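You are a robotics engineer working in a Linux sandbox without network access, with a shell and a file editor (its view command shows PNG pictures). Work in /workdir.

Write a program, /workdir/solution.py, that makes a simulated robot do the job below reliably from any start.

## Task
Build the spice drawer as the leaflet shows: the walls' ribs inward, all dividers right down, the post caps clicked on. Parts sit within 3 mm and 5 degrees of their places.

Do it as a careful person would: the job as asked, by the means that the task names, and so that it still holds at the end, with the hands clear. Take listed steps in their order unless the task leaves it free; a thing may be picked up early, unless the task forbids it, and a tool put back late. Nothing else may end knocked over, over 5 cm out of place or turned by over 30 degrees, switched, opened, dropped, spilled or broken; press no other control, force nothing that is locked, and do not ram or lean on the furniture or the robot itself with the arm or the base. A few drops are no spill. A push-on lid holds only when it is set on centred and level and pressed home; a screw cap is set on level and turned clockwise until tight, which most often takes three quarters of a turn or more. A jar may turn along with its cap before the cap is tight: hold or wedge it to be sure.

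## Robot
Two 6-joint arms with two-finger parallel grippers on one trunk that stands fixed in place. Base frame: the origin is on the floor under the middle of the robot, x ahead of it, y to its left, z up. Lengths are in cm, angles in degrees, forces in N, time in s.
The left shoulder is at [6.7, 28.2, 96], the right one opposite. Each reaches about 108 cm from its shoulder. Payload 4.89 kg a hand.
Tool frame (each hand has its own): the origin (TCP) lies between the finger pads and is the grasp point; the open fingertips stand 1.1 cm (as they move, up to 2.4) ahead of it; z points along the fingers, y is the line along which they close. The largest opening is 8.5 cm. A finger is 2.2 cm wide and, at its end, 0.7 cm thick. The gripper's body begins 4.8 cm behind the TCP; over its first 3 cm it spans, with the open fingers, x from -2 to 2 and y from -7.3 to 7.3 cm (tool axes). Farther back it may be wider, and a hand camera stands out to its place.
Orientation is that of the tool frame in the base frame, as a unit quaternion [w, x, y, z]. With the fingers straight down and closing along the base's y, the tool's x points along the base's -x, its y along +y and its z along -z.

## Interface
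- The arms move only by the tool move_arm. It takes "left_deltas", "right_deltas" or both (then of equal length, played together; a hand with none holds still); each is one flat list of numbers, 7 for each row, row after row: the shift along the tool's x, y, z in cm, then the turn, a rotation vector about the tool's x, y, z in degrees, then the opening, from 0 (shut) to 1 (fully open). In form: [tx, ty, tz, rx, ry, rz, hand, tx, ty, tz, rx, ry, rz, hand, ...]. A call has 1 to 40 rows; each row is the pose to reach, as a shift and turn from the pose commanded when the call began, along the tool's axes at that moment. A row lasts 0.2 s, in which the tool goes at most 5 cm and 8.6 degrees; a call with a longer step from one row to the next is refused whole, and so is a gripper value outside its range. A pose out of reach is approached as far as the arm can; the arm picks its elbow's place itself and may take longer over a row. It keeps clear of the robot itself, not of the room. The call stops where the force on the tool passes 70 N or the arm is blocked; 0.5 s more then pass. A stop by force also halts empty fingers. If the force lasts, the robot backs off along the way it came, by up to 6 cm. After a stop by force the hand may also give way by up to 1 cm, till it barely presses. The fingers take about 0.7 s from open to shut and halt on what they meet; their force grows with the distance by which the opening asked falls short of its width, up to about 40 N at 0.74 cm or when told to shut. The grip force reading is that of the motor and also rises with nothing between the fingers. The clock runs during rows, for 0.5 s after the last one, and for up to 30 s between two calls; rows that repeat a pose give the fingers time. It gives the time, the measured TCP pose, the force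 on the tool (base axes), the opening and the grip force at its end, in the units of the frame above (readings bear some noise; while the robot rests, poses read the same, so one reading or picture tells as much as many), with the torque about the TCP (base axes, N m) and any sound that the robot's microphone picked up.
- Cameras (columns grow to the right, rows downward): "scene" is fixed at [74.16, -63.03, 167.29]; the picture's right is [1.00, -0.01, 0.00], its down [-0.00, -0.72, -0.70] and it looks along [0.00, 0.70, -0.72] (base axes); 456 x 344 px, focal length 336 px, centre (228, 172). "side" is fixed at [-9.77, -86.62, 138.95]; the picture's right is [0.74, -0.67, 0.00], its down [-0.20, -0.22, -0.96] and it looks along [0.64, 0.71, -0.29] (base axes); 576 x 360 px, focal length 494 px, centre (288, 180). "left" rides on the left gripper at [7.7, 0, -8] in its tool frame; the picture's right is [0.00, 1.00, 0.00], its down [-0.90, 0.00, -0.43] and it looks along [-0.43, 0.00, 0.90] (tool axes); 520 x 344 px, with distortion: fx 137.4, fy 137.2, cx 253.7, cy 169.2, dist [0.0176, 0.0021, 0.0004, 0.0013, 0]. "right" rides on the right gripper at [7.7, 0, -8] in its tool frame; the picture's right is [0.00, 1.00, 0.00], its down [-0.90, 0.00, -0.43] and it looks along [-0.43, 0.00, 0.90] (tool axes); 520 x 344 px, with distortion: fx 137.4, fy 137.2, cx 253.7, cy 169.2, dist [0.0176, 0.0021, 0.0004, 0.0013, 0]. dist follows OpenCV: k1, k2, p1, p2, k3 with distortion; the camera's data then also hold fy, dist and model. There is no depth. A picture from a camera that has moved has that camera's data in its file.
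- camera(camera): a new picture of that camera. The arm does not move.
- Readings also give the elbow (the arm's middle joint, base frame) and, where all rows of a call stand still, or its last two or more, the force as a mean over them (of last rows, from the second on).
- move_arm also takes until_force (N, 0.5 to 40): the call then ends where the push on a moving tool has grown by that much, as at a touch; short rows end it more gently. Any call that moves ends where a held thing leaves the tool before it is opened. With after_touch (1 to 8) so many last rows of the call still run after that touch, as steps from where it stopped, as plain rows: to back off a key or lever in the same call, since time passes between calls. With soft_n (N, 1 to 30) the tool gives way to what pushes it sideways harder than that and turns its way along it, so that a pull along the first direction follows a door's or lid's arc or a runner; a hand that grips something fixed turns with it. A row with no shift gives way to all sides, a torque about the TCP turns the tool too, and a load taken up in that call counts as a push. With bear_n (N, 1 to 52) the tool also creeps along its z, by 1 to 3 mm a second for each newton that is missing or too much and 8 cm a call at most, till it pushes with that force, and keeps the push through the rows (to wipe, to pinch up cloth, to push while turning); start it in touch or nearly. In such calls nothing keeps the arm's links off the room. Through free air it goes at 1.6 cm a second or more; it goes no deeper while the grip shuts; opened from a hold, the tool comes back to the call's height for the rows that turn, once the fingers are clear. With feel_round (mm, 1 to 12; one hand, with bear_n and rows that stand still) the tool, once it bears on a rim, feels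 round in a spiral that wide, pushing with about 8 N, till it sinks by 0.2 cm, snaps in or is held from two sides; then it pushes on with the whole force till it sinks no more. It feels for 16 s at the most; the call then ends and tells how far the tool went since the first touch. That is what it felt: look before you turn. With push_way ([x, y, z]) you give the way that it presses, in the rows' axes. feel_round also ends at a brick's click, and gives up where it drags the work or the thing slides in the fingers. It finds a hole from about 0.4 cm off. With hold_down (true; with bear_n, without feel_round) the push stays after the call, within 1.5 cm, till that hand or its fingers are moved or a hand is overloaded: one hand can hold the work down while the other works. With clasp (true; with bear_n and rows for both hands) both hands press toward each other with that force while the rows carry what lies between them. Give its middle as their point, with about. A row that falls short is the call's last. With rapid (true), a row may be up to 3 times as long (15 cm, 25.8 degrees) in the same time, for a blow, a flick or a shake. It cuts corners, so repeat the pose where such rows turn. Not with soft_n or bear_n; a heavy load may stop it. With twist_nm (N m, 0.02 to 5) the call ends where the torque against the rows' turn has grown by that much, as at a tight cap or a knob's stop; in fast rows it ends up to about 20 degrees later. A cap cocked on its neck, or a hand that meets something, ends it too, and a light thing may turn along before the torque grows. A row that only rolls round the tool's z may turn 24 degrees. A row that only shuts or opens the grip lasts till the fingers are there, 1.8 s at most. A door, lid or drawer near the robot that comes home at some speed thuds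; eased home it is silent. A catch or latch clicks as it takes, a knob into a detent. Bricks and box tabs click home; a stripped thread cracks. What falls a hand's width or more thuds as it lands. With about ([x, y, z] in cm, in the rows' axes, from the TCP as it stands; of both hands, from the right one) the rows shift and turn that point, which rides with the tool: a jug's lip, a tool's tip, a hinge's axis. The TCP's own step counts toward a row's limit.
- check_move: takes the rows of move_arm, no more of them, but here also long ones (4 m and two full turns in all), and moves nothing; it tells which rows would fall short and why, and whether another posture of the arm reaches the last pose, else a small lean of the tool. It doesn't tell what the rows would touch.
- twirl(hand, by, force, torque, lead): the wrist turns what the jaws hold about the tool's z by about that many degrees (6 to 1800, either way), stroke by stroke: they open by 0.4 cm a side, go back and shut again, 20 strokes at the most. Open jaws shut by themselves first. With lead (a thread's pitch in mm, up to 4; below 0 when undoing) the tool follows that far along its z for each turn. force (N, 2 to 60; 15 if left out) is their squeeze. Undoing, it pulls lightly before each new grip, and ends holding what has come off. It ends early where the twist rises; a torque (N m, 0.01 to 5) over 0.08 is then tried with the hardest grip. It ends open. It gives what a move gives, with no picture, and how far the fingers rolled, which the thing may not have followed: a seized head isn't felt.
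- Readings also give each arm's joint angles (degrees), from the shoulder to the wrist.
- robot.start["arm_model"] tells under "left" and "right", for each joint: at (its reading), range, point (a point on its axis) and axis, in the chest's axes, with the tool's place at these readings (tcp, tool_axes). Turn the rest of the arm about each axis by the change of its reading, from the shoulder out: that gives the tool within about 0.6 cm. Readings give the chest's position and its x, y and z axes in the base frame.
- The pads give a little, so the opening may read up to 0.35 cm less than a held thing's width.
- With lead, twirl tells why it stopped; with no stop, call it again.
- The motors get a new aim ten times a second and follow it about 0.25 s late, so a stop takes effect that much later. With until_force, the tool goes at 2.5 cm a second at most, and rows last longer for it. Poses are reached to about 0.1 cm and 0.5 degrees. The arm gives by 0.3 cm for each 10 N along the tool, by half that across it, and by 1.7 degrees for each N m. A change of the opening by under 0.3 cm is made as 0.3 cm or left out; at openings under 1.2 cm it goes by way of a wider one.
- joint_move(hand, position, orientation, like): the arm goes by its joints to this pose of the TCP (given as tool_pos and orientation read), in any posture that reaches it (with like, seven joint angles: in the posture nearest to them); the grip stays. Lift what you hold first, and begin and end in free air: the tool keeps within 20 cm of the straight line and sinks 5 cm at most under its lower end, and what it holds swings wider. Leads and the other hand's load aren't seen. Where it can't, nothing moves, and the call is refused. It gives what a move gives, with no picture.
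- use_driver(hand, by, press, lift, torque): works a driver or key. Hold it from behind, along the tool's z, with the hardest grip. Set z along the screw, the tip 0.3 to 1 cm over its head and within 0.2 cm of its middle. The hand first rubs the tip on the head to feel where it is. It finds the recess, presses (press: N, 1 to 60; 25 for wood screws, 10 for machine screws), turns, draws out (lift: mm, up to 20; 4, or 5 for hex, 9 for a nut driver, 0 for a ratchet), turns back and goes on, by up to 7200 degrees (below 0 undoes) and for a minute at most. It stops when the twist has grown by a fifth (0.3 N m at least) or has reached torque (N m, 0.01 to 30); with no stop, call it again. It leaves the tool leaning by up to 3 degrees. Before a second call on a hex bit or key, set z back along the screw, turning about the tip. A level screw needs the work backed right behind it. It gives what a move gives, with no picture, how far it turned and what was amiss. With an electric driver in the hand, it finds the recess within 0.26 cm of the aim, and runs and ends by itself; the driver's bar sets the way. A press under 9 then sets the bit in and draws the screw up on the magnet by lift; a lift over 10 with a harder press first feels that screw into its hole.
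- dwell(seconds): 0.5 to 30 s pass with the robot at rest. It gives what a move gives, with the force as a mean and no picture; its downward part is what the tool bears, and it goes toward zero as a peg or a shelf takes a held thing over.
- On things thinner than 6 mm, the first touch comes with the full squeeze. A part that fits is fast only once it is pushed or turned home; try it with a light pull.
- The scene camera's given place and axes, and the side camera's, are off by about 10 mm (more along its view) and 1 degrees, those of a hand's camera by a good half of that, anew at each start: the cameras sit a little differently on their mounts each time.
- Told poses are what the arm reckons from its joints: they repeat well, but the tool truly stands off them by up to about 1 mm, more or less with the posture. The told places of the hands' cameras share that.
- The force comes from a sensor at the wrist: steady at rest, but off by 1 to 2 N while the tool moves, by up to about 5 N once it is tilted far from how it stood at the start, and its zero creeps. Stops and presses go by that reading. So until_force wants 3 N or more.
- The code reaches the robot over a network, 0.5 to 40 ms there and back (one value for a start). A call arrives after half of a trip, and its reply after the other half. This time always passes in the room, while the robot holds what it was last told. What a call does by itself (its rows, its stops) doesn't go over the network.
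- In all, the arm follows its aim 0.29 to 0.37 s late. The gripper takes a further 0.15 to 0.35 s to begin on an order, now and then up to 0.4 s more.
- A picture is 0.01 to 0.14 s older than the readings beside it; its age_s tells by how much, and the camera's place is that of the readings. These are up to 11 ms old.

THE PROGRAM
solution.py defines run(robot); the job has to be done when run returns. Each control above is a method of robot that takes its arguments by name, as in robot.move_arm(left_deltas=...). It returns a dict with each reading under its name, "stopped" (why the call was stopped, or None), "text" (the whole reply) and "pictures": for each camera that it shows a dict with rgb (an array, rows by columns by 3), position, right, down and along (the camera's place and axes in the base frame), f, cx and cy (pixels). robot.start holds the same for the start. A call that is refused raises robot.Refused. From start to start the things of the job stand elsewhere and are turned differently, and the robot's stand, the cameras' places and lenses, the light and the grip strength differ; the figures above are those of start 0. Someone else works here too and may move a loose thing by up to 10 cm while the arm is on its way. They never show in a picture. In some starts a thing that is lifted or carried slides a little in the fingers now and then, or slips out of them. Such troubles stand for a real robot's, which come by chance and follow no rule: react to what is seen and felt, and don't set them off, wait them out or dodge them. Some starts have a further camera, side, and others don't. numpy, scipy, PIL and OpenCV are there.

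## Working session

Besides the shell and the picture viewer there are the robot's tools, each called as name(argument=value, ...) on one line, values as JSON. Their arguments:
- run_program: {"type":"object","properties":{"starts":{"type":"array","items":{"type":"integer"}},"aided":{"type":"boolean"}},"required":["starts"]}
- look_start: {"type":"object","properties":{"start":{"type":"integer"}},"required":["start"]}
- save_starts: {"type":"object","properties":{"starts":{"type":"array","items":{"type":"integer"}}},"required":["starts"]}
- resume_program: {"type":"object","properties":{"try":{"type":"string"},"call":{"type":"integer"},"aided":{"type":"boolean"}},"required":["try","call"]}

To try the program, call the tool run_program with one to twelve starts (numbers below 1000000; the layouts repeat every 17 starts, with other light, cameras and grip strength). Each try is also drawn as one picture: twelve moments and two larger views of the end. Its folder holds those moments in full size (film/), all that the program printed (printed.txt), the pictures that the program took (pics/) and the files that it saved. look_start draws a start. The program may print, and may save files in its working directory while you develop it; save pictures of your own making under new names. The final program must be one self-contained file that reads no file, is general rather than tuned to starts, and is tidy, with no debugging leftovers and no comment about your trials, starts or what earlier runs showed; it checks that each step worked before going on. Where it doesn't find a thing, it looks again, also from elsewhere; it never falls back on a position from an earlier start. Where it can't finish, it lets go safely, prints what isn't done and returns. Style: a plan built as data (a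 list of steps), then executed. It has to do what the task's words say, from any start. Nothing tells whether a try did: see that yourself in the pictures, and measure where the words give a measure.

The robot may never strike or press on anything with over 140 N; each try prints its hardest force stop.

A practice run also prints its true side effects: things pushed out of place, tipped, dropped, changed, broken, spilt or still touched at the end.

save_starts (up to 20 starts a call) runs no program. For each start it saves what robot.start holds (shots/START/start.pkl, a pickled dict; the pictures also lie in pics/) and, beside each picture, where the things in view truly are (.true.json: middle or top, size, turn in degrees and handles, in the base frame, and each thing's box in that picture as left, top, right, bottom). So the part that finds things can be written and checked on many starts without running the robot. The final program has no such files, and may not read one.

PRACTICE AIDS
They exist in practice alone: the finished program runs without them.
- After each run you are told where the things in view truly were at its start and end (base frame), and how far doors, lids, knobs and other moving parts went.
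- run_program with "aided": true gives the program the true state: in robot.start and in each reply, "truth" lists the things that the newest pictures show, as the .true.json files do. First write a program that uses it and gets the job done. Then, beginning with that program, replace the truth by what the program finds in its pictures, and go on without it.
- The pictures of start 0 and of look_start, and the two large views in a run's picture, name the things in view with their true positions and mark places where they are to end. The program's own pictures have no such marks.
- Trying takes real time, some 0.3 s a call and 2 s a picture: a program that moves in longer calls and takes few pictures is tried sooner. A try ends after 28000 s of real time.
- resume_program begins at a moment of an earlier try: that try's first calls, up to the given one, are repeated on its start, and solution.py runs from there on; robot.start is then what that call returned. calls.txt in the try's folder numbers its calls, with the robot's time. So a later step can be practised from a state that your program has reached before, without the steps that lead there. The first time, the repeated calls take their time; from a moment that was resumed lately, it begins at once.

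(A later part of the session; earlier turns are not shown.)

run_program(starts=[0,1,2,7,9,12,13,14], aided=true)

```text
start 0: the program ran to its end; ended at 1868 s after 939 calls; force stops 0; side effects: none; picture: runs/012_start0/film.png
truly, at the start (base frame, cm): corner post middle [64.7, 28.4, 95.5], turned -40.0 degrees; corner post middle [62.5, -12.4, 95.5], turned -6.0 degrees; corner post middle [63.8, 39.0, 95.9], turned -90.0 degrees; corner post middle [63.8, -23.0, 95.9], turned -90.0 degrees; long wall middle [84.3, 40.6, 95.1], turned 0.0 degrees; short wall middle [84.3, -28.3, 95.1], turned 180.0 degrees; long wall middle [84.3, 44.2, 95.1], turned 0.0 degrees; short wall middle [84.3, -31.9, 95.1], turned 180.0 degrees; long divider middle [84.3, 29.5, 94.1], turned 0.0 degrees; long divider middle [84.3, 33.1, 94.1], turned 0.0 degrees; long divider middle [84.3, 36.7, 94.1], turned 0.0 degrees; cross divider middle [84.3, -13.5, 94.1], turned 0.0 degrees; cross divider middle [84.3, -17.1, 94.1], turned 0.0 degrees; cross divider middle [84.3, -20.7, 94.1], turned 0.0 degrees; cross divider middle [84.3, -24.3, 94.1], turned 0.0 degrees; post cap middle [65.9, 51.6, 91.6], turned 171.0 degrees
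truly, at the end (base frame, cm): corner post middle [61.1, -6.9, 95.9], turned -90.0 degrees; corner post middle [85.2, -7.0, 95.9], turned -90.0 degrees; corner post middle [61.2, 23.1, 95.9], turned -90.0 degrees; corner post middle [85.0, 26.7, 95.9], turned 4.0 degrees; long wall middle [84.4, 7.9, 96.1], turned 92.0 degrees; short wall middle [73.1, 22.5, 96.1], turned 179.0 degrees; long wall middle [61.5, 8.1, 96.1], turned -90.0 degrees; short wall middle [73.0, -6.6, 96.1], turned 0.0 degrees; long divider middle [84.3, 29.6, 94.1], turned 0.0 degrees; long divider middle [84.3, 33.1, 94.1], turned 0.0 degrees; long divider middle [84.3, 36.7, 94.1], turned 0.0 degrees; cross divider middle [84.3, -13.5, 94.1], turned 0.0 degrees; cross divider middle [84.3, -17.1, 94.1], turned 0.0 degrees; cross divider middle [84.3, -20.7, 94.1], turned 0.0 degrees; cross divider middle [84.3, -24.3, 94.1], turned 0.0 degrees; post cap middle [97.9, 15.9, 91.6], turned 170.0 degrees
c267 !! Trouble the grip on a long wall does not suit its place
c537 !! Lost a cap is not where it was
c639 !! Lost a cap is not in its place
c727 !! Lost the left hand met something on its way in
c781 !! Lost the left hand met something on its way in
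c833 !! Lost the left hand met something on its way in
c885 !! Lost the left hand met something on its way in
c937 !! Lost the left hand met something on its way in
Stopped, as the left hand met something on its way in. Not done: click on the four caps; slide in the long dividers; slide in the cross dividers
c939 END real 1679 pics 330

start 1: the program ran to its end; ended at 1948 s after 947 calls; force stops 0; side effects: none; picture: runs/012_start1/film.png
truly, at the start (base frame, cm): corner post middle [67.1, 11.4, 93.3], turned -138.0 degrees; corner post middle [73.1, -27.9, 92.7], turned -71.0 degrees; corner post middle [69.8, 31.4, 95.5], turned -74.0 degrees; corner post middle [68.0, -45.3, 92.4], turned 0.0 degrees; long wall middle [89.3, 25.6, 95.1], turned 0.0 degrees; short wall middle [89.3, -43.3, 95.1], turned 180.0 degrees; long wall middle [89.3, 29.2, 95.1], turned 0.0 degrees; short wall middle [89.3, -46.9, 95.1], turned 180.0 degrees; long divider middle [89.3, 14.5, 94.1], turned 0.0 degrees; long divider middle [89.3, 18.1, 94.1], turned 0.0 degrees; long divider middle [89.3, 21.7, 94.1], turned 0.0 degrees; cross divider middle [89.3, -28.5, 94.1], turned 0.0 degrees; cross divider middle [89.3, -32.1, 94.1], turned 0.0 degrees; cross divider middle [89.3, -35.7, 94.1], turned 0.0 degrees; cross divider middle [89.3, -39.3, 94.1], turned 0.0 degrees; post cap middle [78.8, 38.2, 91.6], turned 70.0 degrees
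truly, at the end (base frame, cm): corner post middle [66.1, -22.0, 95.9], turned -90.0 degrees; corner post middle [90.3, 7.8, 95.9], turned 179.0 degrees; corner post middle [66.3, 8.0, 95.9], turned -90.0 degrees; corner post middle [90.1, -22.2, 95.9], turned 89.0 degrees; long wall middle [89.9, -7.2, 96.1], turned 90.0 degrees; short wall middle [78.1, -21.8, 96.1], turned -1.0 degrees; long wall middle [66.6, -6.9, 96.1], turned -90.0 degrees; short wall middle [78.3, 7.5, 96.1], turned 180.0 degrees; long divider middle [84.0, -7.2, 95.1], turned 90.0 degrees; long divider middle [78.2, -7.1, 95.1], turned -91.0 degrees; long divider middle [72.4, -7.0, 95.1], turned -90.0 degrees; cross divider middle [78.3, -4.1, 95.1], turned -1.0 degrees; cross divider middle [78.2, -10.0, 95.1], turned -1.0 degrees; cross divider middle [78.3, 1.7, 95.1], turned -1.0 degrees; cross divider middle [78.1, -15.8, 95.1], turned -1.0 degrees; post cap middle [66.3, 8.0, 100.3], turned -99.0 degrees
c135 !! Lost a post is not where it was
c596 STOP stopped in row 8 (right hand): the held thing left the tool; the commanded pose is now the measured one
c596 !! Lost a cap slipped out of the right hand
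c796 STOP stopped in row 7 (right hand): the held thing left the tool; the commanded pose is now the measured one
c796 !! Lost a cross divider slipped out of the right hand
c796 !! NoWay the right arm has no free way
c796 !! NoWay the right arm has no free way
c947 END real 1902 pics 303

start 2: the program ran to its end; ended at 2276 s after 1204 calls; force stops 0; side effects: none; picture: runs/012_start2/film.png
truly, at the start (base frame, cm): corner post middle [59.8, 26.7, 95.5], turned -25.0 degrees; corner post middle [69.1, -23.5, 95.5], turned 177.0 degrees; corner post middle [63.8, 34.0, 95.9], turned -90.0 degrees; corner post middle [68.5, -31.5, 95.5], turned -137.0 degrees; long wall middle [84.3, 35.6, 95.1], turned 0.0 degrees; short wall middle [84.3, -33.3, 95.1], turned 180.0 degrees; long wall middle [84.3, 39.2, 95.1], turned 0.0 degrees; short wall middle [84.3, -36.9, 95.1], turned 180.0 degrees; long divider middle [84.3, 24.5, 94.1], turned 0.0 degrees; long divider middle [84.3, 28.1, 94.1], turned 0.0 degrees; long divider middle [84.3, 31.7, 94.1], turned 0.0 degrees; cross divider middle [84.3, -18.5, 94.1], turned 0.0 degrees; cross divider middle [84.3, -22.1, 94.1], turned 0.0 degrees; cross divider middle [84.3, -25.7, 94.1], turned 0.0 degrees; cross divider middle [84.3, -29.3, 94.1], turned 0.0 degrees; post cap middle [71.2, 46.9, 91.6], turned -40.0 degrees
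truly, at the end (base frame, cm): corner post middle [61.3, 17.9, 95.9], turned -87.0 degrees; corner post middle [85.3, -12.1, 95.9], turned 0.0 degrees; corner post middle [85.3, 17.9, 95.9], turned -90.0 degrees; corner post middle [61.2, -12.1, 95.9], turned 180.0 degrees; long wall middle [84.9, 2.9, 96.1], turned 90.0 degrees; short wall middle [73.4, 17.6, 96.1], turned 180.0 degrees; long wall middle [61.7, 2.8, 96.1], turned -90.0 degrees; short wall middle [73.3, -11.7, 96.1], turned 0.0 degrees; long divider middle [84.3, 24.5, 94.1], turned 0.0 degrees; long divider middle [84.3, 28.1, 94.1], turned 0.0 degrees; long divider middle [84.3, 31.7, 94.1], turned 0.0 degrees; cross divider middle [84.3, -18.5, 94.1], turned 0.0 degrees; cross divider middle [84.3, -22.1, 94.1], turned 0.0 degrees; cross divider middle [84.3, -25.7, 94.1], turned 0.0 degrees; cross divider middle [84.3, -29.3, 94.1], turned 0.0 degrees; post cap middle [61.3, 17.9, 100.3], turned 19.0 degrees
c53 !! Lost a cap is not where it was
c416 STOP stopped in row 25 (left hand): the held thing left the tool; the commanded pose is now the measured one
c416 !! Lost a cap slipped out of the left hand
c541 STOP stopped in row 8 (left hand): the held thing left the tool; the commanded pose is now the measured one
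c541 !! Lost a cap slipped out of the left hand
c661 !! Trouble a cap does not go in
c791 !! Trouble a cap does not go in
c923 !! Trouble a cap does not go in
Stopped, as a cap does not go in. Not done: click on the four caps; slide in the long dividers; slide in the cross dividers
c1204 END real 2167 pics 358

start 7: the program ran to its end; ended at 1635 s after 796 calls; force stops 0; side effects: none; picture: runs/012_start7/film.png
truly, at the start (base frame, cm): corner post middle [65.6, 24.5, 92.4], turned -157.0 degrees; corner post middle [73.7, -16.4, 95.5], turned 25.0 degrees; corner post middle [68.8, 39.0, 95.9], turned -90.0 degrees; corner post middle [72.8, -26.9, 95.5], turned 123.0 degrees; long wall middle [89.3, 40.6, 95.1], turned 0.0 degrees; short wall middle [89.3, -28.3, 95.1], turned 180.0 degrees; long wall middle [89.3, 44.2, 95.1], turned 0.0 degrees; short wall middle [89.3, -31.9, 95.1], turned 180.0 degrees; long divider middle [89.3, 29.5, 94.1], turned 0.0 degrees; long divider middle [89.3, 33.1, 94.1], turned 0.0 degrees; long divider middle [89.3, 36.7, 94.1], turned 0.0 degrees; cross divider middle [89.3, -13.5, 94.1], turned 0.0 degrees; cross divider middle [89.3, -17.1, 94.1], turned 0.0 degrees; cross divider middle [89.3, -20.7, 94.1], turned 0.0 degrees; cross divider middle [89.3, -24.3, 94.1], turned 0.0 degrees; post cap middle [74.3, 48.7, 91.6], turned 48.0 degrees
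truly, at the end (base frame, cm): corner post middle [66.3, 23.0, 95.9], turned -179.0 degrees; corner post middle [90.3, -7.1, 95.9], turned 90.0 degrees; corner post middle [90.3, 22.9, 95.9], turned 0.0 degrees; corner post middle [66.2, -7.1, 95.9], turned 90.0 degrees; long wall middle [90.0, 8.0, 96.1], turned 90.0 degrees; short wall middle [78.3, -6.8, 96.1], turned 0.0 degrees; long wall middle [66.7, 8.0, 96.1], turned -90.0 degrees; short wall middle [78.3, 22.6, 96.1], turned 180.0 degrees; long divider middle [84.1, 8.0, 95.1], turned -90.0 degrees; long divider middle [72.5, 7.9, 95.1], turned 90.0 degrees; long divider middle [78.3, 8.0, 95.1], turned -90.0 degrees; cross divider middle [78.4, 16.7, 95.1], turned 0.0 degrees; cross divider middle [78.3, 5.0, 95.1], turned 0.0 degrees; cross divider middle [78.3, 10.9, 95.1], turned 0.0 degrees; cross divider middle [78.3, -0.8, 95.1], turned 0.0 degrees; post cap middle [66.3, 23.0, 100.3], turned 156.0 degrees
c213 STOP stopped in row 6 (left hand): the held thing left the tool; the commanded pose is now the measured one
c213 !! Lost a long wall slipped out of the left hand
c369 STOP stopped in row 4 (right hand): the held thing left the tool; the commanded pose is now the measured one
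c369 !! Lost a short wall slipped out of the right hand
c796 END real 1591 pics 263

start 9: the program ran to its end; ended at 1936 s after 939 calls; force stops 0; side effects: none; picture: runs/012_start9/film.png
truly, at the start (base frame, cm): corner post middle [70.7, 26.1, 92.4], turned 2.0 degrees; corner post middle [69.7, -23.8, 95.5], turned -176.0 degrees; corner post middle [63.8, 34.0, 95.9], turned -90.0 degrees; corner post middle [63.8, -28.0, 95.9], turned -90.0 degrees; long wall middle [84.3, 35.6, 95.1], turned 0.0 degrees; short wall middle [84.3, -33.3, 95.1], turned 180.0 degrees; long wall middle [84.3, 39.2, 95.1], turned 0.0 degrees; short wall middle [84.3, -36.9, 95.1], turned 180.0 degrees; long divider middle [84.5, 24.5, 94.1], turned 1.0 degrees; long divider middle [84.4, 28.0, 94.1], turned 0.0 degrees; long divider middle [84.3, 31.7, 94.1], turned 0.0 degrees; cross divider middle [84.3, -18.5, 94.1], turned 0.0 degrees; cross divider middle [84.3, -22.1, 94.1], turned 0.0 degrees; cross divider middle [84.3, -25.7, 94.1], turned 0.0 degrees; cross divider middle [84.3, -29.3, 94.1], turned 0.0 degrees; post cap middle [58.9, 38.0, 91.6], turned -108.0 degrees
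truly, at the end (base frame, cm): corner post middle [85.5, 17.9, 95.9], turned 180.0 degrees; corner post middle [85.3, -12.2, 95.9], turned 0.0 degrees; corner post middle [61.5, 18.0, 95.9], turned -90.0 degrees; corner post middle [61.3, -12.0, 95.9], turned -91.0 degrees; long wall middle [61.8, 3.1, 96.1], turned -90.0 degrees; short wall middle [73.2, -11.7, 96.1], turned 0.0 degrees; long wall middle [85.0, 2.9, 96.1], turned 90.0 degrees; short wall middle [73.5, 17.6, 96.1], turned 179.0 degrees; long divider middle [79.2, 2.9, 95.1], turned -91.0 degrees; long divider middle [67.6, 3.0, 95.1], turned 89.0 degrees; long divider middle [73.4, 3.0, 95.1], turned 89.0 degrees; cross divider middle [73.4, 5.9, 95.1], turned 0.0 degrees; cross divider middle [73.3, 0.1, 95.1], turned 0.0 degrees; cross divider middle [73.5, 11.7, 95.1], turned 0.0 degrees; cross divider middle [73.3, -5.7, 95.1], turned 0.0 degrees; post cap middle [61.5, 18.0, 100.3], turned -4.0 degrees
c207 STOP stopped in row 5 (left hand): the held thing left the tool; the commanded pose is now the measured one
c207 !! Lost a post slipped out of the left hand
c373 STOP stopped in row 3 (right hand): the held thing left the tool; the commanded pose is now the measured one
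c373 !! Trouble the right arm was held up
c478 !! Lost a short wall is not where it was gripped
c939 END real 1889 pics 312

start 12: the program ran to its end; ended at 1603 s after 763 calls; force stops 0; side effects: none; picture: runs/012_start12/film.png
truly, at the start (base frame, cm): corner post middle [66.7, 33.4, 95.5], turned -40.0 degrees; corner post middle [75.2, -13.3, 92.4], turned 79.0 degrees; corner post middle [68.8, 44.0, 95.9], turned -90.0 degrees; corner post middle [69.0, -27.4, 92.4], turned 30.0 degrees; long wall middle [89.3, 45.6, 95.1], turned 0.0 degrees; short wall middle [89.3, -23.3, 95.1], turned 180.0 degrees; long wall middle [89.3, 49.2, 95.1], turned 0.0 degrees; short wall middle [89.3, -26.9, 95.1], turned 180.0 degrees; long divider middle [89.3, 34.5, 94.1], turned 0.0 degrees; long divider middle [89.3, 38.1, 94.1], turned 0.0 degrees; long divider middle [89.3, 41.7, 94.1], turned 0.0 degrees; cross divider middle [89.3, -8.5, 94.1], turned 0.0 degrees; cross divider middle [89.4, -12.1, 94.1], turned 0.0 degrees; cross divider middle [89.4, -15.9, 94.1], turned 0.0 degrees; cross divider middle [89.3, -19.3, 94.1], turned 0.0 degrees; post cap middle [75.8, 54.3, 91.6], turned -42.0 degrees
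truly, at the end (base frame, cm): corner post middle [66.4, 28.0, 95.9], turned -90.0 degrees; corner post middle [66.4, -2.0, 95.9], turned 90.0 degrees; corner post middle [90.3, 27.9, 95.9], turned 0.0 degrees; corner post middle [90.4, -2.0, 95.9], turned -180.0 degrees; long wall middle [66.7, 13.0, 96.1], turned -90.0 degrees; short wall middle [78.3, 27.6, 96.1], turned 180.0 degrees; long wall middle [90.0, 13.0, 96.1], turned 90.0 degrees; short wall middle [78.3, -1.6, 96.1], turned 0.0 degrees; long divider middle [72.6, 12.9, 95.1], turned 90.0 degrees; long divider middle [84.2, 13.0, 95.1], turned -90.0 degrees; long divider middle [78.4, 13.0, 95.1], turned 90.0 degrees; cross divider middle [78.3, 21.7, 95.1], turned 0.0 degrees; cross divider middle [78.4, 15.9, 95.1], turned 0.0 degrees; cross divider middle [78.4, 10.1, 95.1], turned 0.0 degrees; cross divider middle [78.3, 4.3, 95.1], turned 0.0 degrees; post cap middle [66.4, 28.0, 100.3], turned -28.0 degrees
c77 STOP stopped in row 17 (left hand): the held thing left the tool; the commanded pose is now the measured one
c77 !! Lost a cap slipped out of the left hand
c659 STOP stopped in row 6 (right hand): the held thing left the tool; the commanded pose is now the measured one
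c659 !! Lost a cross divider slipped out of the right hand
c763 END real 1524 pics 252

start 13: the program ran to its end; ended at 1435 s after 662 calls; force stops 0; side effects: none; picture: runs/012_start13/film.png
truly, at the start (base frame, cm): corner post middle [71.3, 36.3, 92.4], turned -91.0 degrees; corner post middle [63.8, -11.5, 95.9], turned -90.0 degrees; corner post middle [63.8, 44.0, 95.9], turned -90.0 degrees; corner post middle [64.5, -22.0, 95.5], turned 73.0 degrees; long wall middle [84.3, 45.7, 95.1], turned 0.0 degrees; short wall middle [84.3, -23.3, 95.1], turned -180.0 degrees; long wall middle [84.3, 49.3, 95.1], turned 0.0 degrees; short wall middle [84.3, -26.9, 95.1], turned -180.0 degrees; long divider middle [84.3, 34.5, 94.1], turned 0.0 degrees; long divider middle [84.5, 38.1, 94.1], turned 0.0 degrees; long divider middle [84.3, 41.7, 94.1], turned 0.0 degrees; cross divider middle [84.3, -8.5, 94.1], turned 0.0 degrees; cross divider middle [84.3, -12.1, 94.1], turned 0.0 degrees; cross divider middle [84.3, -15.7, 94.1], turned 0.0 degrees; cross divider middle [84.3, -19.3, 94.1], turned 0.0 degrees; post cap middle [77.1, 54.6, 91.6], turned 111.0 degrees
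truly, at the end (base frame, cm): corner post middle [85.4, -2.1, 95.9], turned -90.0 degrees; corner post middle [61.4, 27.9, 95.9], turned -90.0 degrees; corner post middle [85.4, 27.9, 95.9], turned 90.0 degrees; corner post middle [61.4, -2.1, 95.9], turned 0.0 degrees; long wall middle [85.0, 12.9, 96.1], turned 90.0 degrees; short wall middle [73.4, -1.8, 96.1], turned 0.0 degrees; long wall middle [61.8, 13.0, 96.1], turned -90.0 degrees; short wall middle [73.5, 27.6, 96.1], turned -180.0 degrees; long divider middle [73.4, 12.9, 95.1], turned 90.0 degrees; long divider middle [79.2, 12.9, 95.1], turned 90.0 degrees; long divider middle [67.6, 12.9, 95.1], turned 90.0 degrees; cross divider middle [73.4, 21.7, 95.1], turned 0.0 degrees; cross divider middle [73.3, 4.2, 95.1], turned 0.0 degrees; cross divider middle [73.4, 15.8, 95.1], turned 0.0 degrees; cross divider middle [73.4, 10.0, 95.1], turned 0.0 degrees; post cap middle [61.4, 27.9, 100.3], turned 169.0 degrees
c662 END real 1416 pics 215

start 14: the program ran to its end; ended at 1432 s after 669 calls; force stops 0; side effects: none; picture: runs/012_start14/film.png
truly, at the start (base frame, cm): corner post middle [67.9, 22.1, 92.4], turned -13.0 degrees; corner post middle [68.8, -20.1, 95.5], turned 41.0 degrees; corner post middle [63.8, 34.0, 95.9], turned -90.0 degrees; corner post middle [62.6, -39.2, 92.4], turned 120.0 degrees; long wall middle [84.3, 35.6, 95.1], turned 0.0 degrees; short wall middle [84.3, -33.3, 95.1], turned 180.0 degrees; long wall middle [84.3, 39.2, 95.1], turned 0.0 degrees; short wall middle [84.3, -36.9, 95.1], turned 180.0 degrees; long divider middle [84.3, 24.5, 94.1], turned -1.0 degrees; long divider middle [83.8, 28.1, 94.1], turned 0.0 degrees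; long divider middle [84.3, 31.7, 94.1], turned 0.0 degrees; cross divider middle [84.3, -18.5, 94.1], turned 0.0 degrees; cross divider middle [84.3, -22.1, 94.1], turned 0.0 degrees; cross divider middle [84.3, -25.7, 94.1], turned 0.0 degrees; cross divider middle [84.3, -29.3, 94.1], turned 0.0 degrees; post cap middle [66.5, 44.3, 91.6], turned 116.0 degrees
truly, at the end (base frame, cm): corner post middle [61.2, 18.1, 95.9], turned -1.0 degrees; corner post middle [85.1, -12.1, 95.9], turned -90.0 degrees; corner post middle [85.2, 17.9, 95.9], turned 180.0 degrees; corner post middle [61.1, -11.9, 95.9], turned 0.0 degrees; long wall middle [61.6, 3.1, 96.1], turned -90.0 degrees; short wall middle [73.3, 17.6, 96.1], turned 179.0 degrees; long wall middle [84.8, 3.0, 96.1], turned 90.0 degrees; short wall middle [73.1, -11.6, 96.1], turned 0.0 degrees; long divider middle [79.0, 3.0, 95.1], turned -90.0 degrees; long divider middle [73.2, 3.0, 95.1], turned 90.0 degrees; long divider middle [67.4, 3.0, 95.1], turned 90.0 degrees; cross divider middle [73.2, 5.9, 95.1], turned 0.0 degrees; cross divider middle [73.2, 0.1, 95.1], turned 0.0 degrees; cross divider middle [73.2, 11.7, 95.1], turned 0.0 degrees; cross divider middle [73.2, -5.7, 95.1], turned 0.0 degrees; post cap middle [61.2, 18.1, 100.3], turned 58.0 degrees
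c669 END real 1429 pics 221
```

```bash
cd /workdir; ls; ls src dev; wc -l src/*; ls runs | tail -20
```

```text
__pycache__
build.sh
dev
mont.py
pics
runs
shots
solution.py
src
start0
up.py
v
dev:
cam.py
geo.py
kin.py
lib0.py
lib1.py
load.py
rectify.py
surv.py
t_base.py
t_base2.py
t_cal.py
t_cap.py
t_cap2.py
t_dbg.py
t_det.py
t_false.py
t_miss.py
t_mock.py
t_mock0.py
t_plan.py
t_plan2.py
t_plan3.py
t_post.py
t_show.py
t_stock.py
x_log.py
x_survey.py

src:
00_head.py
10_geometry.py
20_kit.py
30_arm.py
40_vision.py
50_cell.py
60_looking.py
65_grasping.py
70_handling.py
75_building.py
80_plan.py
   26 src/00_head.py
  130 src/10_geometry.py
  122 src/20_kit.py
  167 src/30_arm.py
  226 src/40_vision.py
  118 src/50_cell.py
  263 src/60_looking.py
   61 src/65_grasping.py
  174 src/70_handling.py
  141 src/75_building.py
   29 src/80_plan.py
 1457 total
010_start13
010_start14
010_start15
010_start16
010_start2
010_start7
010_start8
010_start9
011_start0
011_start2
011_start3
011_start7
012_start0
012_start1
012_start12
012_start13
012_start14
012_start2
012_start7
012_start9
```

```bash
cd /workdir; cat src/00_head.py src/10_geometry.py src/20_kit.py src/30_arm.py
```

```text
"""Builds the spice drawer with two arms and their hand cameras.

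Every solid is a set of boxes; the same boxes serve to keep clear of things, to tell what
hides what, and to give the edges that are fitted to the pictures. Lengths are in cm, angles
in degrees, forces in N. The plan is a list of steps at the end of the file.
"""
import copy
import re

import cv2
import numpy as np
from scipy.optimize import linear_sum_assignment
from scipy.sparse.csgraph import shortest_path
from scipy.spatial.transform import Rotation


class Trouble(Exception):
    """A step did not work out."""


class Lost(Trouble):
    """A part is not where it was thought to be."""


class NoWay(Trouble):
    """An arm cannot get to a pose."""
# ---------------------------------------------------------------------------------- geometry
# Poses are 4 x 4 matrices, single or stacked. A box is the matrix that maps the cube from
# -1 to 1 onto it.

NOTHING = np.zeros((0, 4, 4))


def grid(*values):
    """All combinations of the values, as one array for each argument."""
    return np.array(np.meshgrid(*values), float).reshape(len(values), -1)


def vector(x=0.0, y=0.0, z=0.0):
    return np.stack(np.broadcast_arrays(x, y, z), -1).astype(float)


def length(vectors):
    return np.linalg.norm(vectors, axis=-1)


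def unit(vectors):
    return vectors / np.maximum(length(vectors), 1e-12)[..., None]


def dot(a, b):
    return (a * b).sum(-1)


def frame(x_axis, y_axis, z_axis, origin):
    top = np.stack(np.broadcast_arrays(x_axis, y_axis, z_axis, origin), -1)
    return np.concatenate([top, np.broadcast_to([0.0, 0, 0, 1], (*top.shape[:-2], 1, 4))], -2)


def from_twist(twist):
    """The pose for a shift and a rotation vector."""
    twist = np.asarray(twist, float)
    axes = Rotation.from_rotvec(twist[..., 3:].reshape(-1, 3), degrees=True).as_matrix()
    axes = axes.reshape(*twist.shape[:-1], 3, 3)
    return frame(axes[..., 0], axes[..., 1], axes[..., 2], twist[..., :3])


def to_twist(poses):
    turns = Rotation.from_matrix(poses[..., :3, :3].reshape(-1, 3, 3)).as_rotvec(degrees=True)
    return np.concatenate([spot(poses), turns.reshape(spot(poses).shape)], -1)


def shift(x=0.0, y=0.0, z=0.0):
    return frame(*np.eye(3), vector(x, y, z))


def turn(x=0.0, y=0.0, z=0.0):
    turns = vector(x, y, z)
    return from_twist(np.concatenate([0 * turns, turns], -1))


def spot(poses):
    return poses[..., :3, 3]


def between(a, b):
    """Pose b in the axes of pose a."""
    return np.linalg.inv(a) @ b


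def carry(pose, points):
    return points @ pose[:3, :3].T + spot(pose)


def chain(*stacks):
    """All products that take one pose from each stack."""
    out = np.eye(4)[None]
    for stack in stacks:
        out = (out[:, None] @ np.reshape(stack, (-1, 4, 4))).reshape(-1, 4, 4)
    return out


def box(x, y, z):
    """A box from three spans, each a pair of limits or a half width."""
    low, high = np.array([(-s, s) if np.isscalar(s) else s for s in (x, y, z)], float).T
    return frame(*np.diag(abs(high - low) / 2), (low + high) / 2)


def swollen(boxes, by):
    out = np.array(boxes)
    out[..., :3, :3] *= 1 + by / np.linalg.norm(out[..., :3, :3], axis=-2, keepdims=True)
    return out


def lowest(boxes):
    """The height of the lowest corner of each set of boxes."""
    return (boxes[..., 2, 3] - abs(boxes[..., 2, :3]).sum(-1)).min(-1)


def inside(points, boxes):
    out = np.zeros(len(points), bool)
    for one in boxes:
        out |= (abs(carry(np.linalg.inv(one), points)) < 1).all(1)
    return out


def screened(eye, points, boxes):
    """Which points a box hides from the eye."""
    to_cube = np.linalg.inv(swollen(boxes, -0.04)).astype(np.float32)
    start = (to_cube[:, :3, :3] @ eye + spot(to_cube)).astype(np.float32)[..., None]
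    rate = 1 / (to_cube[:, :3, :3] @ (points - eye).T.astype(np.float32) + 1e-9)
    enter, leave = (-start * rate - abs(rate)).max(1), (-start * rate + abs(rate)).min(1)
    return ((enter < leave) & (enter < 1) & (enter > 0)).any(0)


def separation(a, b):
    """For pairs of boxes, the widest gap along any separating axis; negative in overlap."""
    u, v = a[:, :3, :3].swapaxes(1, 2), b[:, :3, :3].swapaxes(1, 2)
    sides = np.concatenate([u, v], 1)
    crossed = np.cross(u[:, :, None], v[:, None]).reshape(-1, 9, 3) + 1e-9
    axes = unit(np.concatenate([sides, crossed], 1))
    spans = abs(axes @ sides.swapaxes(1, 2)).sum(-1)
    return (abs(dot(axes, (spot(b) - spot(a))[:, None])) - spans).max(-1)


def clearance(moving, fixed, enough=2.5):
    """For each set of moving boxes, its distance from the fixed ones, up to enough."""
    out = np.full(len(moving), float(enough))
    for first in range(0, len(moving), 300):
        some, near = moving[first:first + 300], True
        for k in range(3):
            extents = abs(some[..., k, :3]).sum(-1)[..., None] + abs(fixed[:, k, :3]).sum(-1)
            near = near & (abs(some[..., k, 3, None] - fixed[:, k, 3]) < extents + enough)
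        sets, movers, others = np.nonzero(near)
        np.minimum.at(out, first + sets, separation(some[sets, movers], fixed[others]))
    return out
# --------------------------------------------------------------------------------------- kit
# A part's z points up as it is built in, and the fingers close along its y. Its origin is the
# middle of the face that it rests on; the base's origin is the middle of its top.

def creases(solids, cuts):
    """Points on the edges of the solids less the cuts, each with the edge's direction."""
    found = []
    for one in [*solids, *cuts]:
        for k in range(3):
            along, u, v = np.roll(one[:3, :3].T, -k, 0)
            count = round(4 * length(along) ** 0.5)
            line = spot(one) + np.outer((2 * np.arange(count) + 1) / count - 1, along)
            corners = [(i, j) for i in (-1, 1) for j in (-1, 1)]
            points = np.concatenate([line + i * u + j * v for i, j in corners])
            around = [points + 0.02 * (i * unit(u) + j * unit(v)) for i, j in corners]
            filled = sum(inside(p, solids) & ~inside(p, cuts) for p in around)
            found += [[*p, *unit(along)] for p in points[filled % 2 == 1]]
    return np.array(found)


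def rim(radius, height, count):
    hoop = turn(z=np.arange(count) * 360 / count) @ shift(x=radius, z=height)
    return np.hstack([spot(hoop), hoop[:, :3, 1]])


def placed(edges, pose):
    return carry(pose, edges[:, :3]), edges[:, 3:] @ pose[:3, :3].T


class Kind:
    """The shape of a part. Spins leave it as it is; flips leave it nearly so."""

    def __init__(self, name, solids, cuts=(), spins=2, edges=None, wooden=False):
        self.name, self.wooden = name, wooden
        self.solids = np.array(solids)
        self.length, self.width, self.height = 2 * np.diag(self.solids[0])[:3]
        self.top = (self.solids[:, 2, 3] + self.solids[:, 2, 2]).max()
        self.edges = creases(self.solids, cuts) if edges is None else edges
        self.outline = creases(self.solids[:1], ()) if self.width < 1 else self.edges
        self.spins = turn(z=np.arange(spins) * 360 / spins)
        self.flips = chain(turn(z=[0, 180] if spins == 1 else 0),
                           [np.eye(4), shift(z=self.height) @ turn(y=180)])

    def joined(self, other, pose):
        """This shape with another one set on it."""
        edges = np.vstack([self.edges, np.hstack(placed(other.edges, pose))])
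        return Kind(self.name, [*self.solids, *(pose @ other.solids)], edges=edges)


def wall(name, span, slots):
    ribs = [box((x + s * 0.35, x + s * 0.75), (0.4, 1.1), (0, 5)) for x in slots for s in (-1, 1)]
    return Kind(name, [box(span / 2, 0.4, (0, 7)), *ribs], spins=1)


def divider(name, span, slots, heights):
    cuts = [box((x - 0.35, x + 0.35), 0.3, heights) for x in slots]
    return Kind(name, [box(span / 2, 0.3, (0, 5))], cuts, wooden=True)


CORNERS = [(12, 15), (12, -15), (-12, 15), (-12, -15)]
ROWS = (0, 5.8, -5.8)
COLUMNS = (2.92, -2.92, 8.76, -8.76)
QUARTERS = turn(z=np.arange(4) * 90)

BASE = Kind("base", [box(13.8, 16.8, (-1.6, 0))],
            [shift(x, y) @ box(0.675, 0.675, (-1.6, 0)) for x, y in CORNERS])
BASE.edges = BASE.edges[BASE.edges[:, 2] > -0.01]
POST = Kind("post",
            [box(1.4, 1.4, (0, 7)), box(0.625, 0.625, (-1.2, 0)), box(0.37, 0.37, (7, 7.9))],
            QUARTERS @ box((0.6, 1.4), 0.45, (0, 7)), spins=4)
CAP = Kind("cap", turn(z=np.arange(4) * 45) @ box(1.25, 0.52, (0, 1.2)), spins=24,
           edges=np.vstack([rim(1.36, 0.06, 24), rim(1.33, 1.15, 24)]))
CAP.length, CAP.width, CAP.top = 2.8, 2.8, 1.3
LONG_WALL = wall("long wall", 28.6, COLUMNS)
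SHORT_WALL = wall("short wall", 22.6, ROWS)
LONG_DIVIDER = divider("long divider", 29.0, COLUMNS, (2.5, 5))
CROSS_DIVIDER = divider("cross divider", 23.0, ROWS, (0, 2.5))
WALLS = (LONG_WALL, SHORT_WALL)
DIVIDERS = (LONG_DIVIDER, CROSS_DIVIDER)

# The places of the parts on the base; a wall's ribs are on its +y side.
HOMES = {
    POST: [shift(x, y) for x, y in CORNERS],
    LONG_WALL: [shift(x=-12) @ turn(z=-90), shift(x=12) @ turn(z=90)],
    SHORT_WALL: [shift(y=15) @ turn(z=180), shift(y=-15)],
    CAP: [shift(x, y, 7) for x, y in CORNERS],
    LONG_DIVIDER: [shift(x=x) @ turn(z=90) for x in ROWS],
    CROSS_DIVIDER: [shift(y=y) for y in COLUMNS],
}

# The work place, measured from the base as it is laid out.
WORKTOP = 91.0
FURNITURE = np.array([
    box((-20.3, 43), (-200, 46.5), (-90, -1.6)),         # counter
    box((43, 60), 200, (-90, 150)),                      # wall
    box((10, 43), (-200, 50), (49.5, 130)),              # wall cabinet
    box((5.5, 10), (-200, 50), (52.5, 130)),             # its handles
    box((-20, 43), (-200, -50), (-1.6, 4)),              # the neighbouring kit
    box((21, 43), (-200, -45), (-1.6, 25)),              # its leaflet
    shift(22.6, 0, -1.6) @ turn(y=31.3) @ box((-0.1, 6), 22, (0, 31.5)),    # the leaflet
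])
STANDS = np.array([
    box((-15.2, -11.5), (22.5, 33), (-1.6, 0)),          # post holders
    box((-15.2, -11.5), (-33, -22.5), (-1.6, 0)),
    box((0.4, 13.6), (19.5, 38), (-1.6, 0.9)),           # racks
    box((-2.2, 16.4), (-41.5, -19.5), (-1.6, 0.9)),
])


class Thing:
    """Something whose pose is found from pictures: a part, or a camera on its mount."""

    def __init__(self, kind, pose):
        self.kind, self.pose = kind, pose

    @property
    def boxes(self):
        return self.pose @ self.kind.solids

    @property
    def middle(self):
        return spot(self.pose @ shift(z=self.kind.height / 2))
# --------------------------------------------------------------------------------------- arms
# A posture is (azimuth, shoulder, elbow, pitch, lean, roll) in radians.

UPPER_ARM, FOREARM, WRIST_SIDE, WRIST_OUT, HAND = 42.5, 39.2, 13.3, 10.0, 24.2
WIDEST = 8.5
STIFFNESS = 20
UP = vector(z=1)
DOWN = turn(y=180)
CAMERA = shift(7.7, 0, -8) @ turn(y=-25.43) @ turn(z=90)


def fingertip(gap):
    """How far the fingertips stand ahead of the TCP."""
    return np.sqrt(5.75 ** 2 - (gap / 2 - 0.55) ** 2) - 3.3


def hand_boxes(gap):
    """The hand in tool axes; the first four boxes are the fingers."""
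    tip, half = fingertip(gap), gap / 2
    halves = np.array([box(1.1, (half, half + 0.85), (tip - 1, tip)),
                       box(1.1, (half, half + 1.3), (tip - 3.8, tip - 1)),
                       box(1.6, (half, half + 3), (tip - 5.8, tip - 3.7)),
                       box(2, (0, 4.4 + 0.68 * half), (-6.5, min(tip - 5.8, -3.8)))])
    return np.array([*(side @ one for one in halves for side in turn(z=[0, 180])),
                     box(2, 6.4 + 0.21 * half, (-10, -6.3)),
                     box(4, 4, (-31, -7.8)),
                     box((3, 10.5), 2.4, (-12.8, -7.2)),
                     box((-5.7, -3), 2.6, (-12.8, -7.8))])


def effort(poses):
    """The rows at full speed from the first pose to each later one."""
    steps = to_twist(between(poses[:-1], poses[1:]))
    rows = np.maximum(length(steps[:, :3]) / 4.5, length(steps[:, 3:]) / 7.8)
    return np.r_[0, np.cumsum(rows + 1e-9)]


def eased(poses, pace):
    """Shares of the way along the poses, one a row, that start and end gently."""
    rows = effort(poses) / pace
    count = np.arange(1, np.ceil(rows[-1] + 2) + 1)
    speed = np.minimum(np.minimum(count, count[::-1]) / 3, 1)
    return np.interp(np.cumsum(speed) / speed.sum() * rows[-1], rows,
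                     np.linspace(0, 1, len(poses)))


class Arm:
    def __init__(self, robot, name):
        self.robot, self.name = robot, name
        self.side = 1 if name == "left" else -1
        self.shoulder = vector(6, 42 * self.side, 96)
        self.reply, self.bias = robot.start, np.eye(4)
        self.aim = self.pose
        self.opening = min(self.gap, WIDEST)
        self.mount = Thing(None, np.eye(4))
        self.held = self.hold = self.view = None
        self.clicks = 0

    @property
    def pose(self):
        w, x, y, z = self.reply[f"{self.name}_orientation"]
        axes = Rotation.from_quat([x, y, z, w]).as_matrix()
        return self.bias @ frame(*axes.T, np.array(self.reply[f"{self.name}_tool_pos"], float))

    @property
    def gap(self):
        return float(self.reply[f"{self.name}_finger_gap"])

    def posture(self, poses):
        """The postures for tool poses, and whether each is within reach and range."""
        x, y, z = (poses[..., :3, k] for k in range(3))
        wrist = spot(poses) - HAND * z - self.shoulder
        radius = np.maximum(length(wrist[..., :2]), WRIST_SIDE)
        azimuth = (np.arctan2(wrist[..., 1], wrist[..., 0])
                   + self.side * np.arcsin(WRIST_SIDE / radius))
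        ahead = vector(np.cos(azimuth), np.sin(azimuth))
        pitch = np.arctan2(dot(z, ahead), -z[..., 2])
        out = ahead * np.cos(pitch)[..., None] + UP * np.sin(pitch)[..., None]
        u, v = dot(wrist - WRIST_OUT * out, ahead), (wrist - WRIST_OUT * out)[..., 2]
        bend = (u * u + v * v - UPPER_ARM ** 2 - FOREARM ** 2) / (2 * UPPER_ARM * FOREARM)
        elbow = np.arccos(np.clip(bend, -1, 1))
        lift = np.arctan2(u, v) - np.arctan2(FOREARM * np.sin(elbow),
                                             UPPER_ARM + FOREARM * np.cos(elbow))
        lean = np.arcsin(np.clip(dot(z, np.cross(UP, ahead)), -1, 1))
        roll = np.arctan2(-dot(y, out), -dot(x, out))
        angles = np.stack([azimuth, lift, elbow, pitch, lean, roll], -1)
        low, high = np.radians([(-80, -60, 14, -75, -68, -171), (80, 100, 150, 100, 68, 171)])
        return angles, ((angles > low) & (angles < high)).all(-1) & (wrist[..., 0] > 22)

    def skeleton(self, angles):
        """For postures, the tool's poses and the boxes of the arm's links."""
        azimuth, lift, elbow, pitch, lean, roll = np.degrees(np.moveaxis(angles, -1, 0))
        inward = -self.side
        upper = shift(*self.shoulder) @ turn(z=azimuth) @ turn(y=lift)
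        fore = upper @ shift(z=UPPER_ARM) @ turn(y=elbow)
        wrist = fore @ shift(0, inward * WRIST_SIDE, FOREARM) @ turn(y=-lift - elbow - pitch)
        tool = wrist @ shift(x=WRIST_OUT) @ turn(x=lean) @ DOWN @ turn(z=-roll) @ shift(z=HAND)
        links = [upper @ box(6.5, (inward * 6, inward * 21), (-6, UPPER_ARM + 6.5)),
                 fore @ box(5.5, 7, (-6, FOREARM + 4.5)),
                 wrist @ box(4.8, (-inward * WRIST_SIDE, 0), 4.8),
                 wrist @ box((-6, WRIST_OUT), 4.8, 4.8)]
        return tool, np.stack(links, -3)

    def sweep(self, poses, gap):
        """The boxes of the arm and hand at each of the tool poses."""
        links = self.skeleton(self.posture(poses)[0])[1]
        return np.concatenate([links, poses[:, None] @ hand_boxes(gap)], 1)

    def boxes(self):
        return self.sweep(self.pose[None], self.gap)[0]

    def play(self, poses, **options):
        """Runs through the tool poses, one a row. Returns False if the call was stopped."""
        for first in range(0, len(poses), 40):
            batch = poses[first:first + 40]
            rows = np.c_[to_twist(between(self.aim, batch)), [self.opening / WIDEST] * len(batch)]
            try:
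                self.reply = self.robot.move_arm(
                    **{f"{self.name}_deltas": rows.ravel().tolist()}, **options)
            except self.robot.Refused as refusal:
                raise Trouble(f"a move was refused: {refusal}") from refusal
            self.aim = self.pose if self.reply["stopped"] else batch[-1]
            self.clicks += len(re.findall(r"heard:.*(snap|click)", self.reply["text"]))
            if self.held:
                self.held.pose = self.pose @ self.hold
                if self.gap < 0.3:
                    name, self.held = self.held.kind.name, None
                    raise Lost(f"a {name} slipped out of the {self.name} hand")
            if self.reply["stopped"]:
                return False
        return True

    def glide(self, poses):
        """Plays a way through free air, and checks that the tool came to its end."""
        done = self.play(np.array([*poses, poses[-1]]))
        miss = to_twist(between(self.aim, self.pose))
        close = length(miss[:3]) < 0.3 and length(miss[3:]) < 1
        self.aim = self.aim @ from_twist(0.4 * miss) if close else self.pose
        if not done or length(miss[:3]) > 1 or length(miss[3:]) > 2.5:
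            raise Trouble(f"the {self.name} arm was held up")

    def line(self, goal, pace):
        """The rows of a straight way to the goal."""
        shares = eased(np.array([self.aim, goal]), pace)
        return self.aim @ from_twist(shares[:, None] * to_twist(between(self.aim, goal)))

    def feel(self, goal, force, pace=0.1):
        """Goes straight toward the goal till the push grows by force. Returns the way left."""
        start, way = self.aim, to_twist(between(self.aim, goal))
        if not self.play(self.line(goal, pace), until_force=force):
            gone = spot(between(start, self.pose))
            self.aim = start @ from_twist(way * dot(gone, way[:3]) / dot(way[:3], way[:3]))
        return length(spot(goal) - spot(self.pose))

    def grip(self, opening):
        if opening != self.opening:
            self.opening = opening
            self.play(np.array([self.aim] * 3))

    def press(self, force):
        """From a touch, bears down with about this force and eases off again. Returns the
        tool's pose under the load."""
        rows = shift(z=np.linspace(0, -force / STIFFNESS, 2 + round(force / 6))) @ self.aim
        self.play(np.array([*rows[1:], rows[-1]]))
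        loaded = self.pose
        self.play(self.line(shift(z=loaded[2, 3] - rows[0][2, 3]) @ rows[0], 0.15))
        return loaded
```

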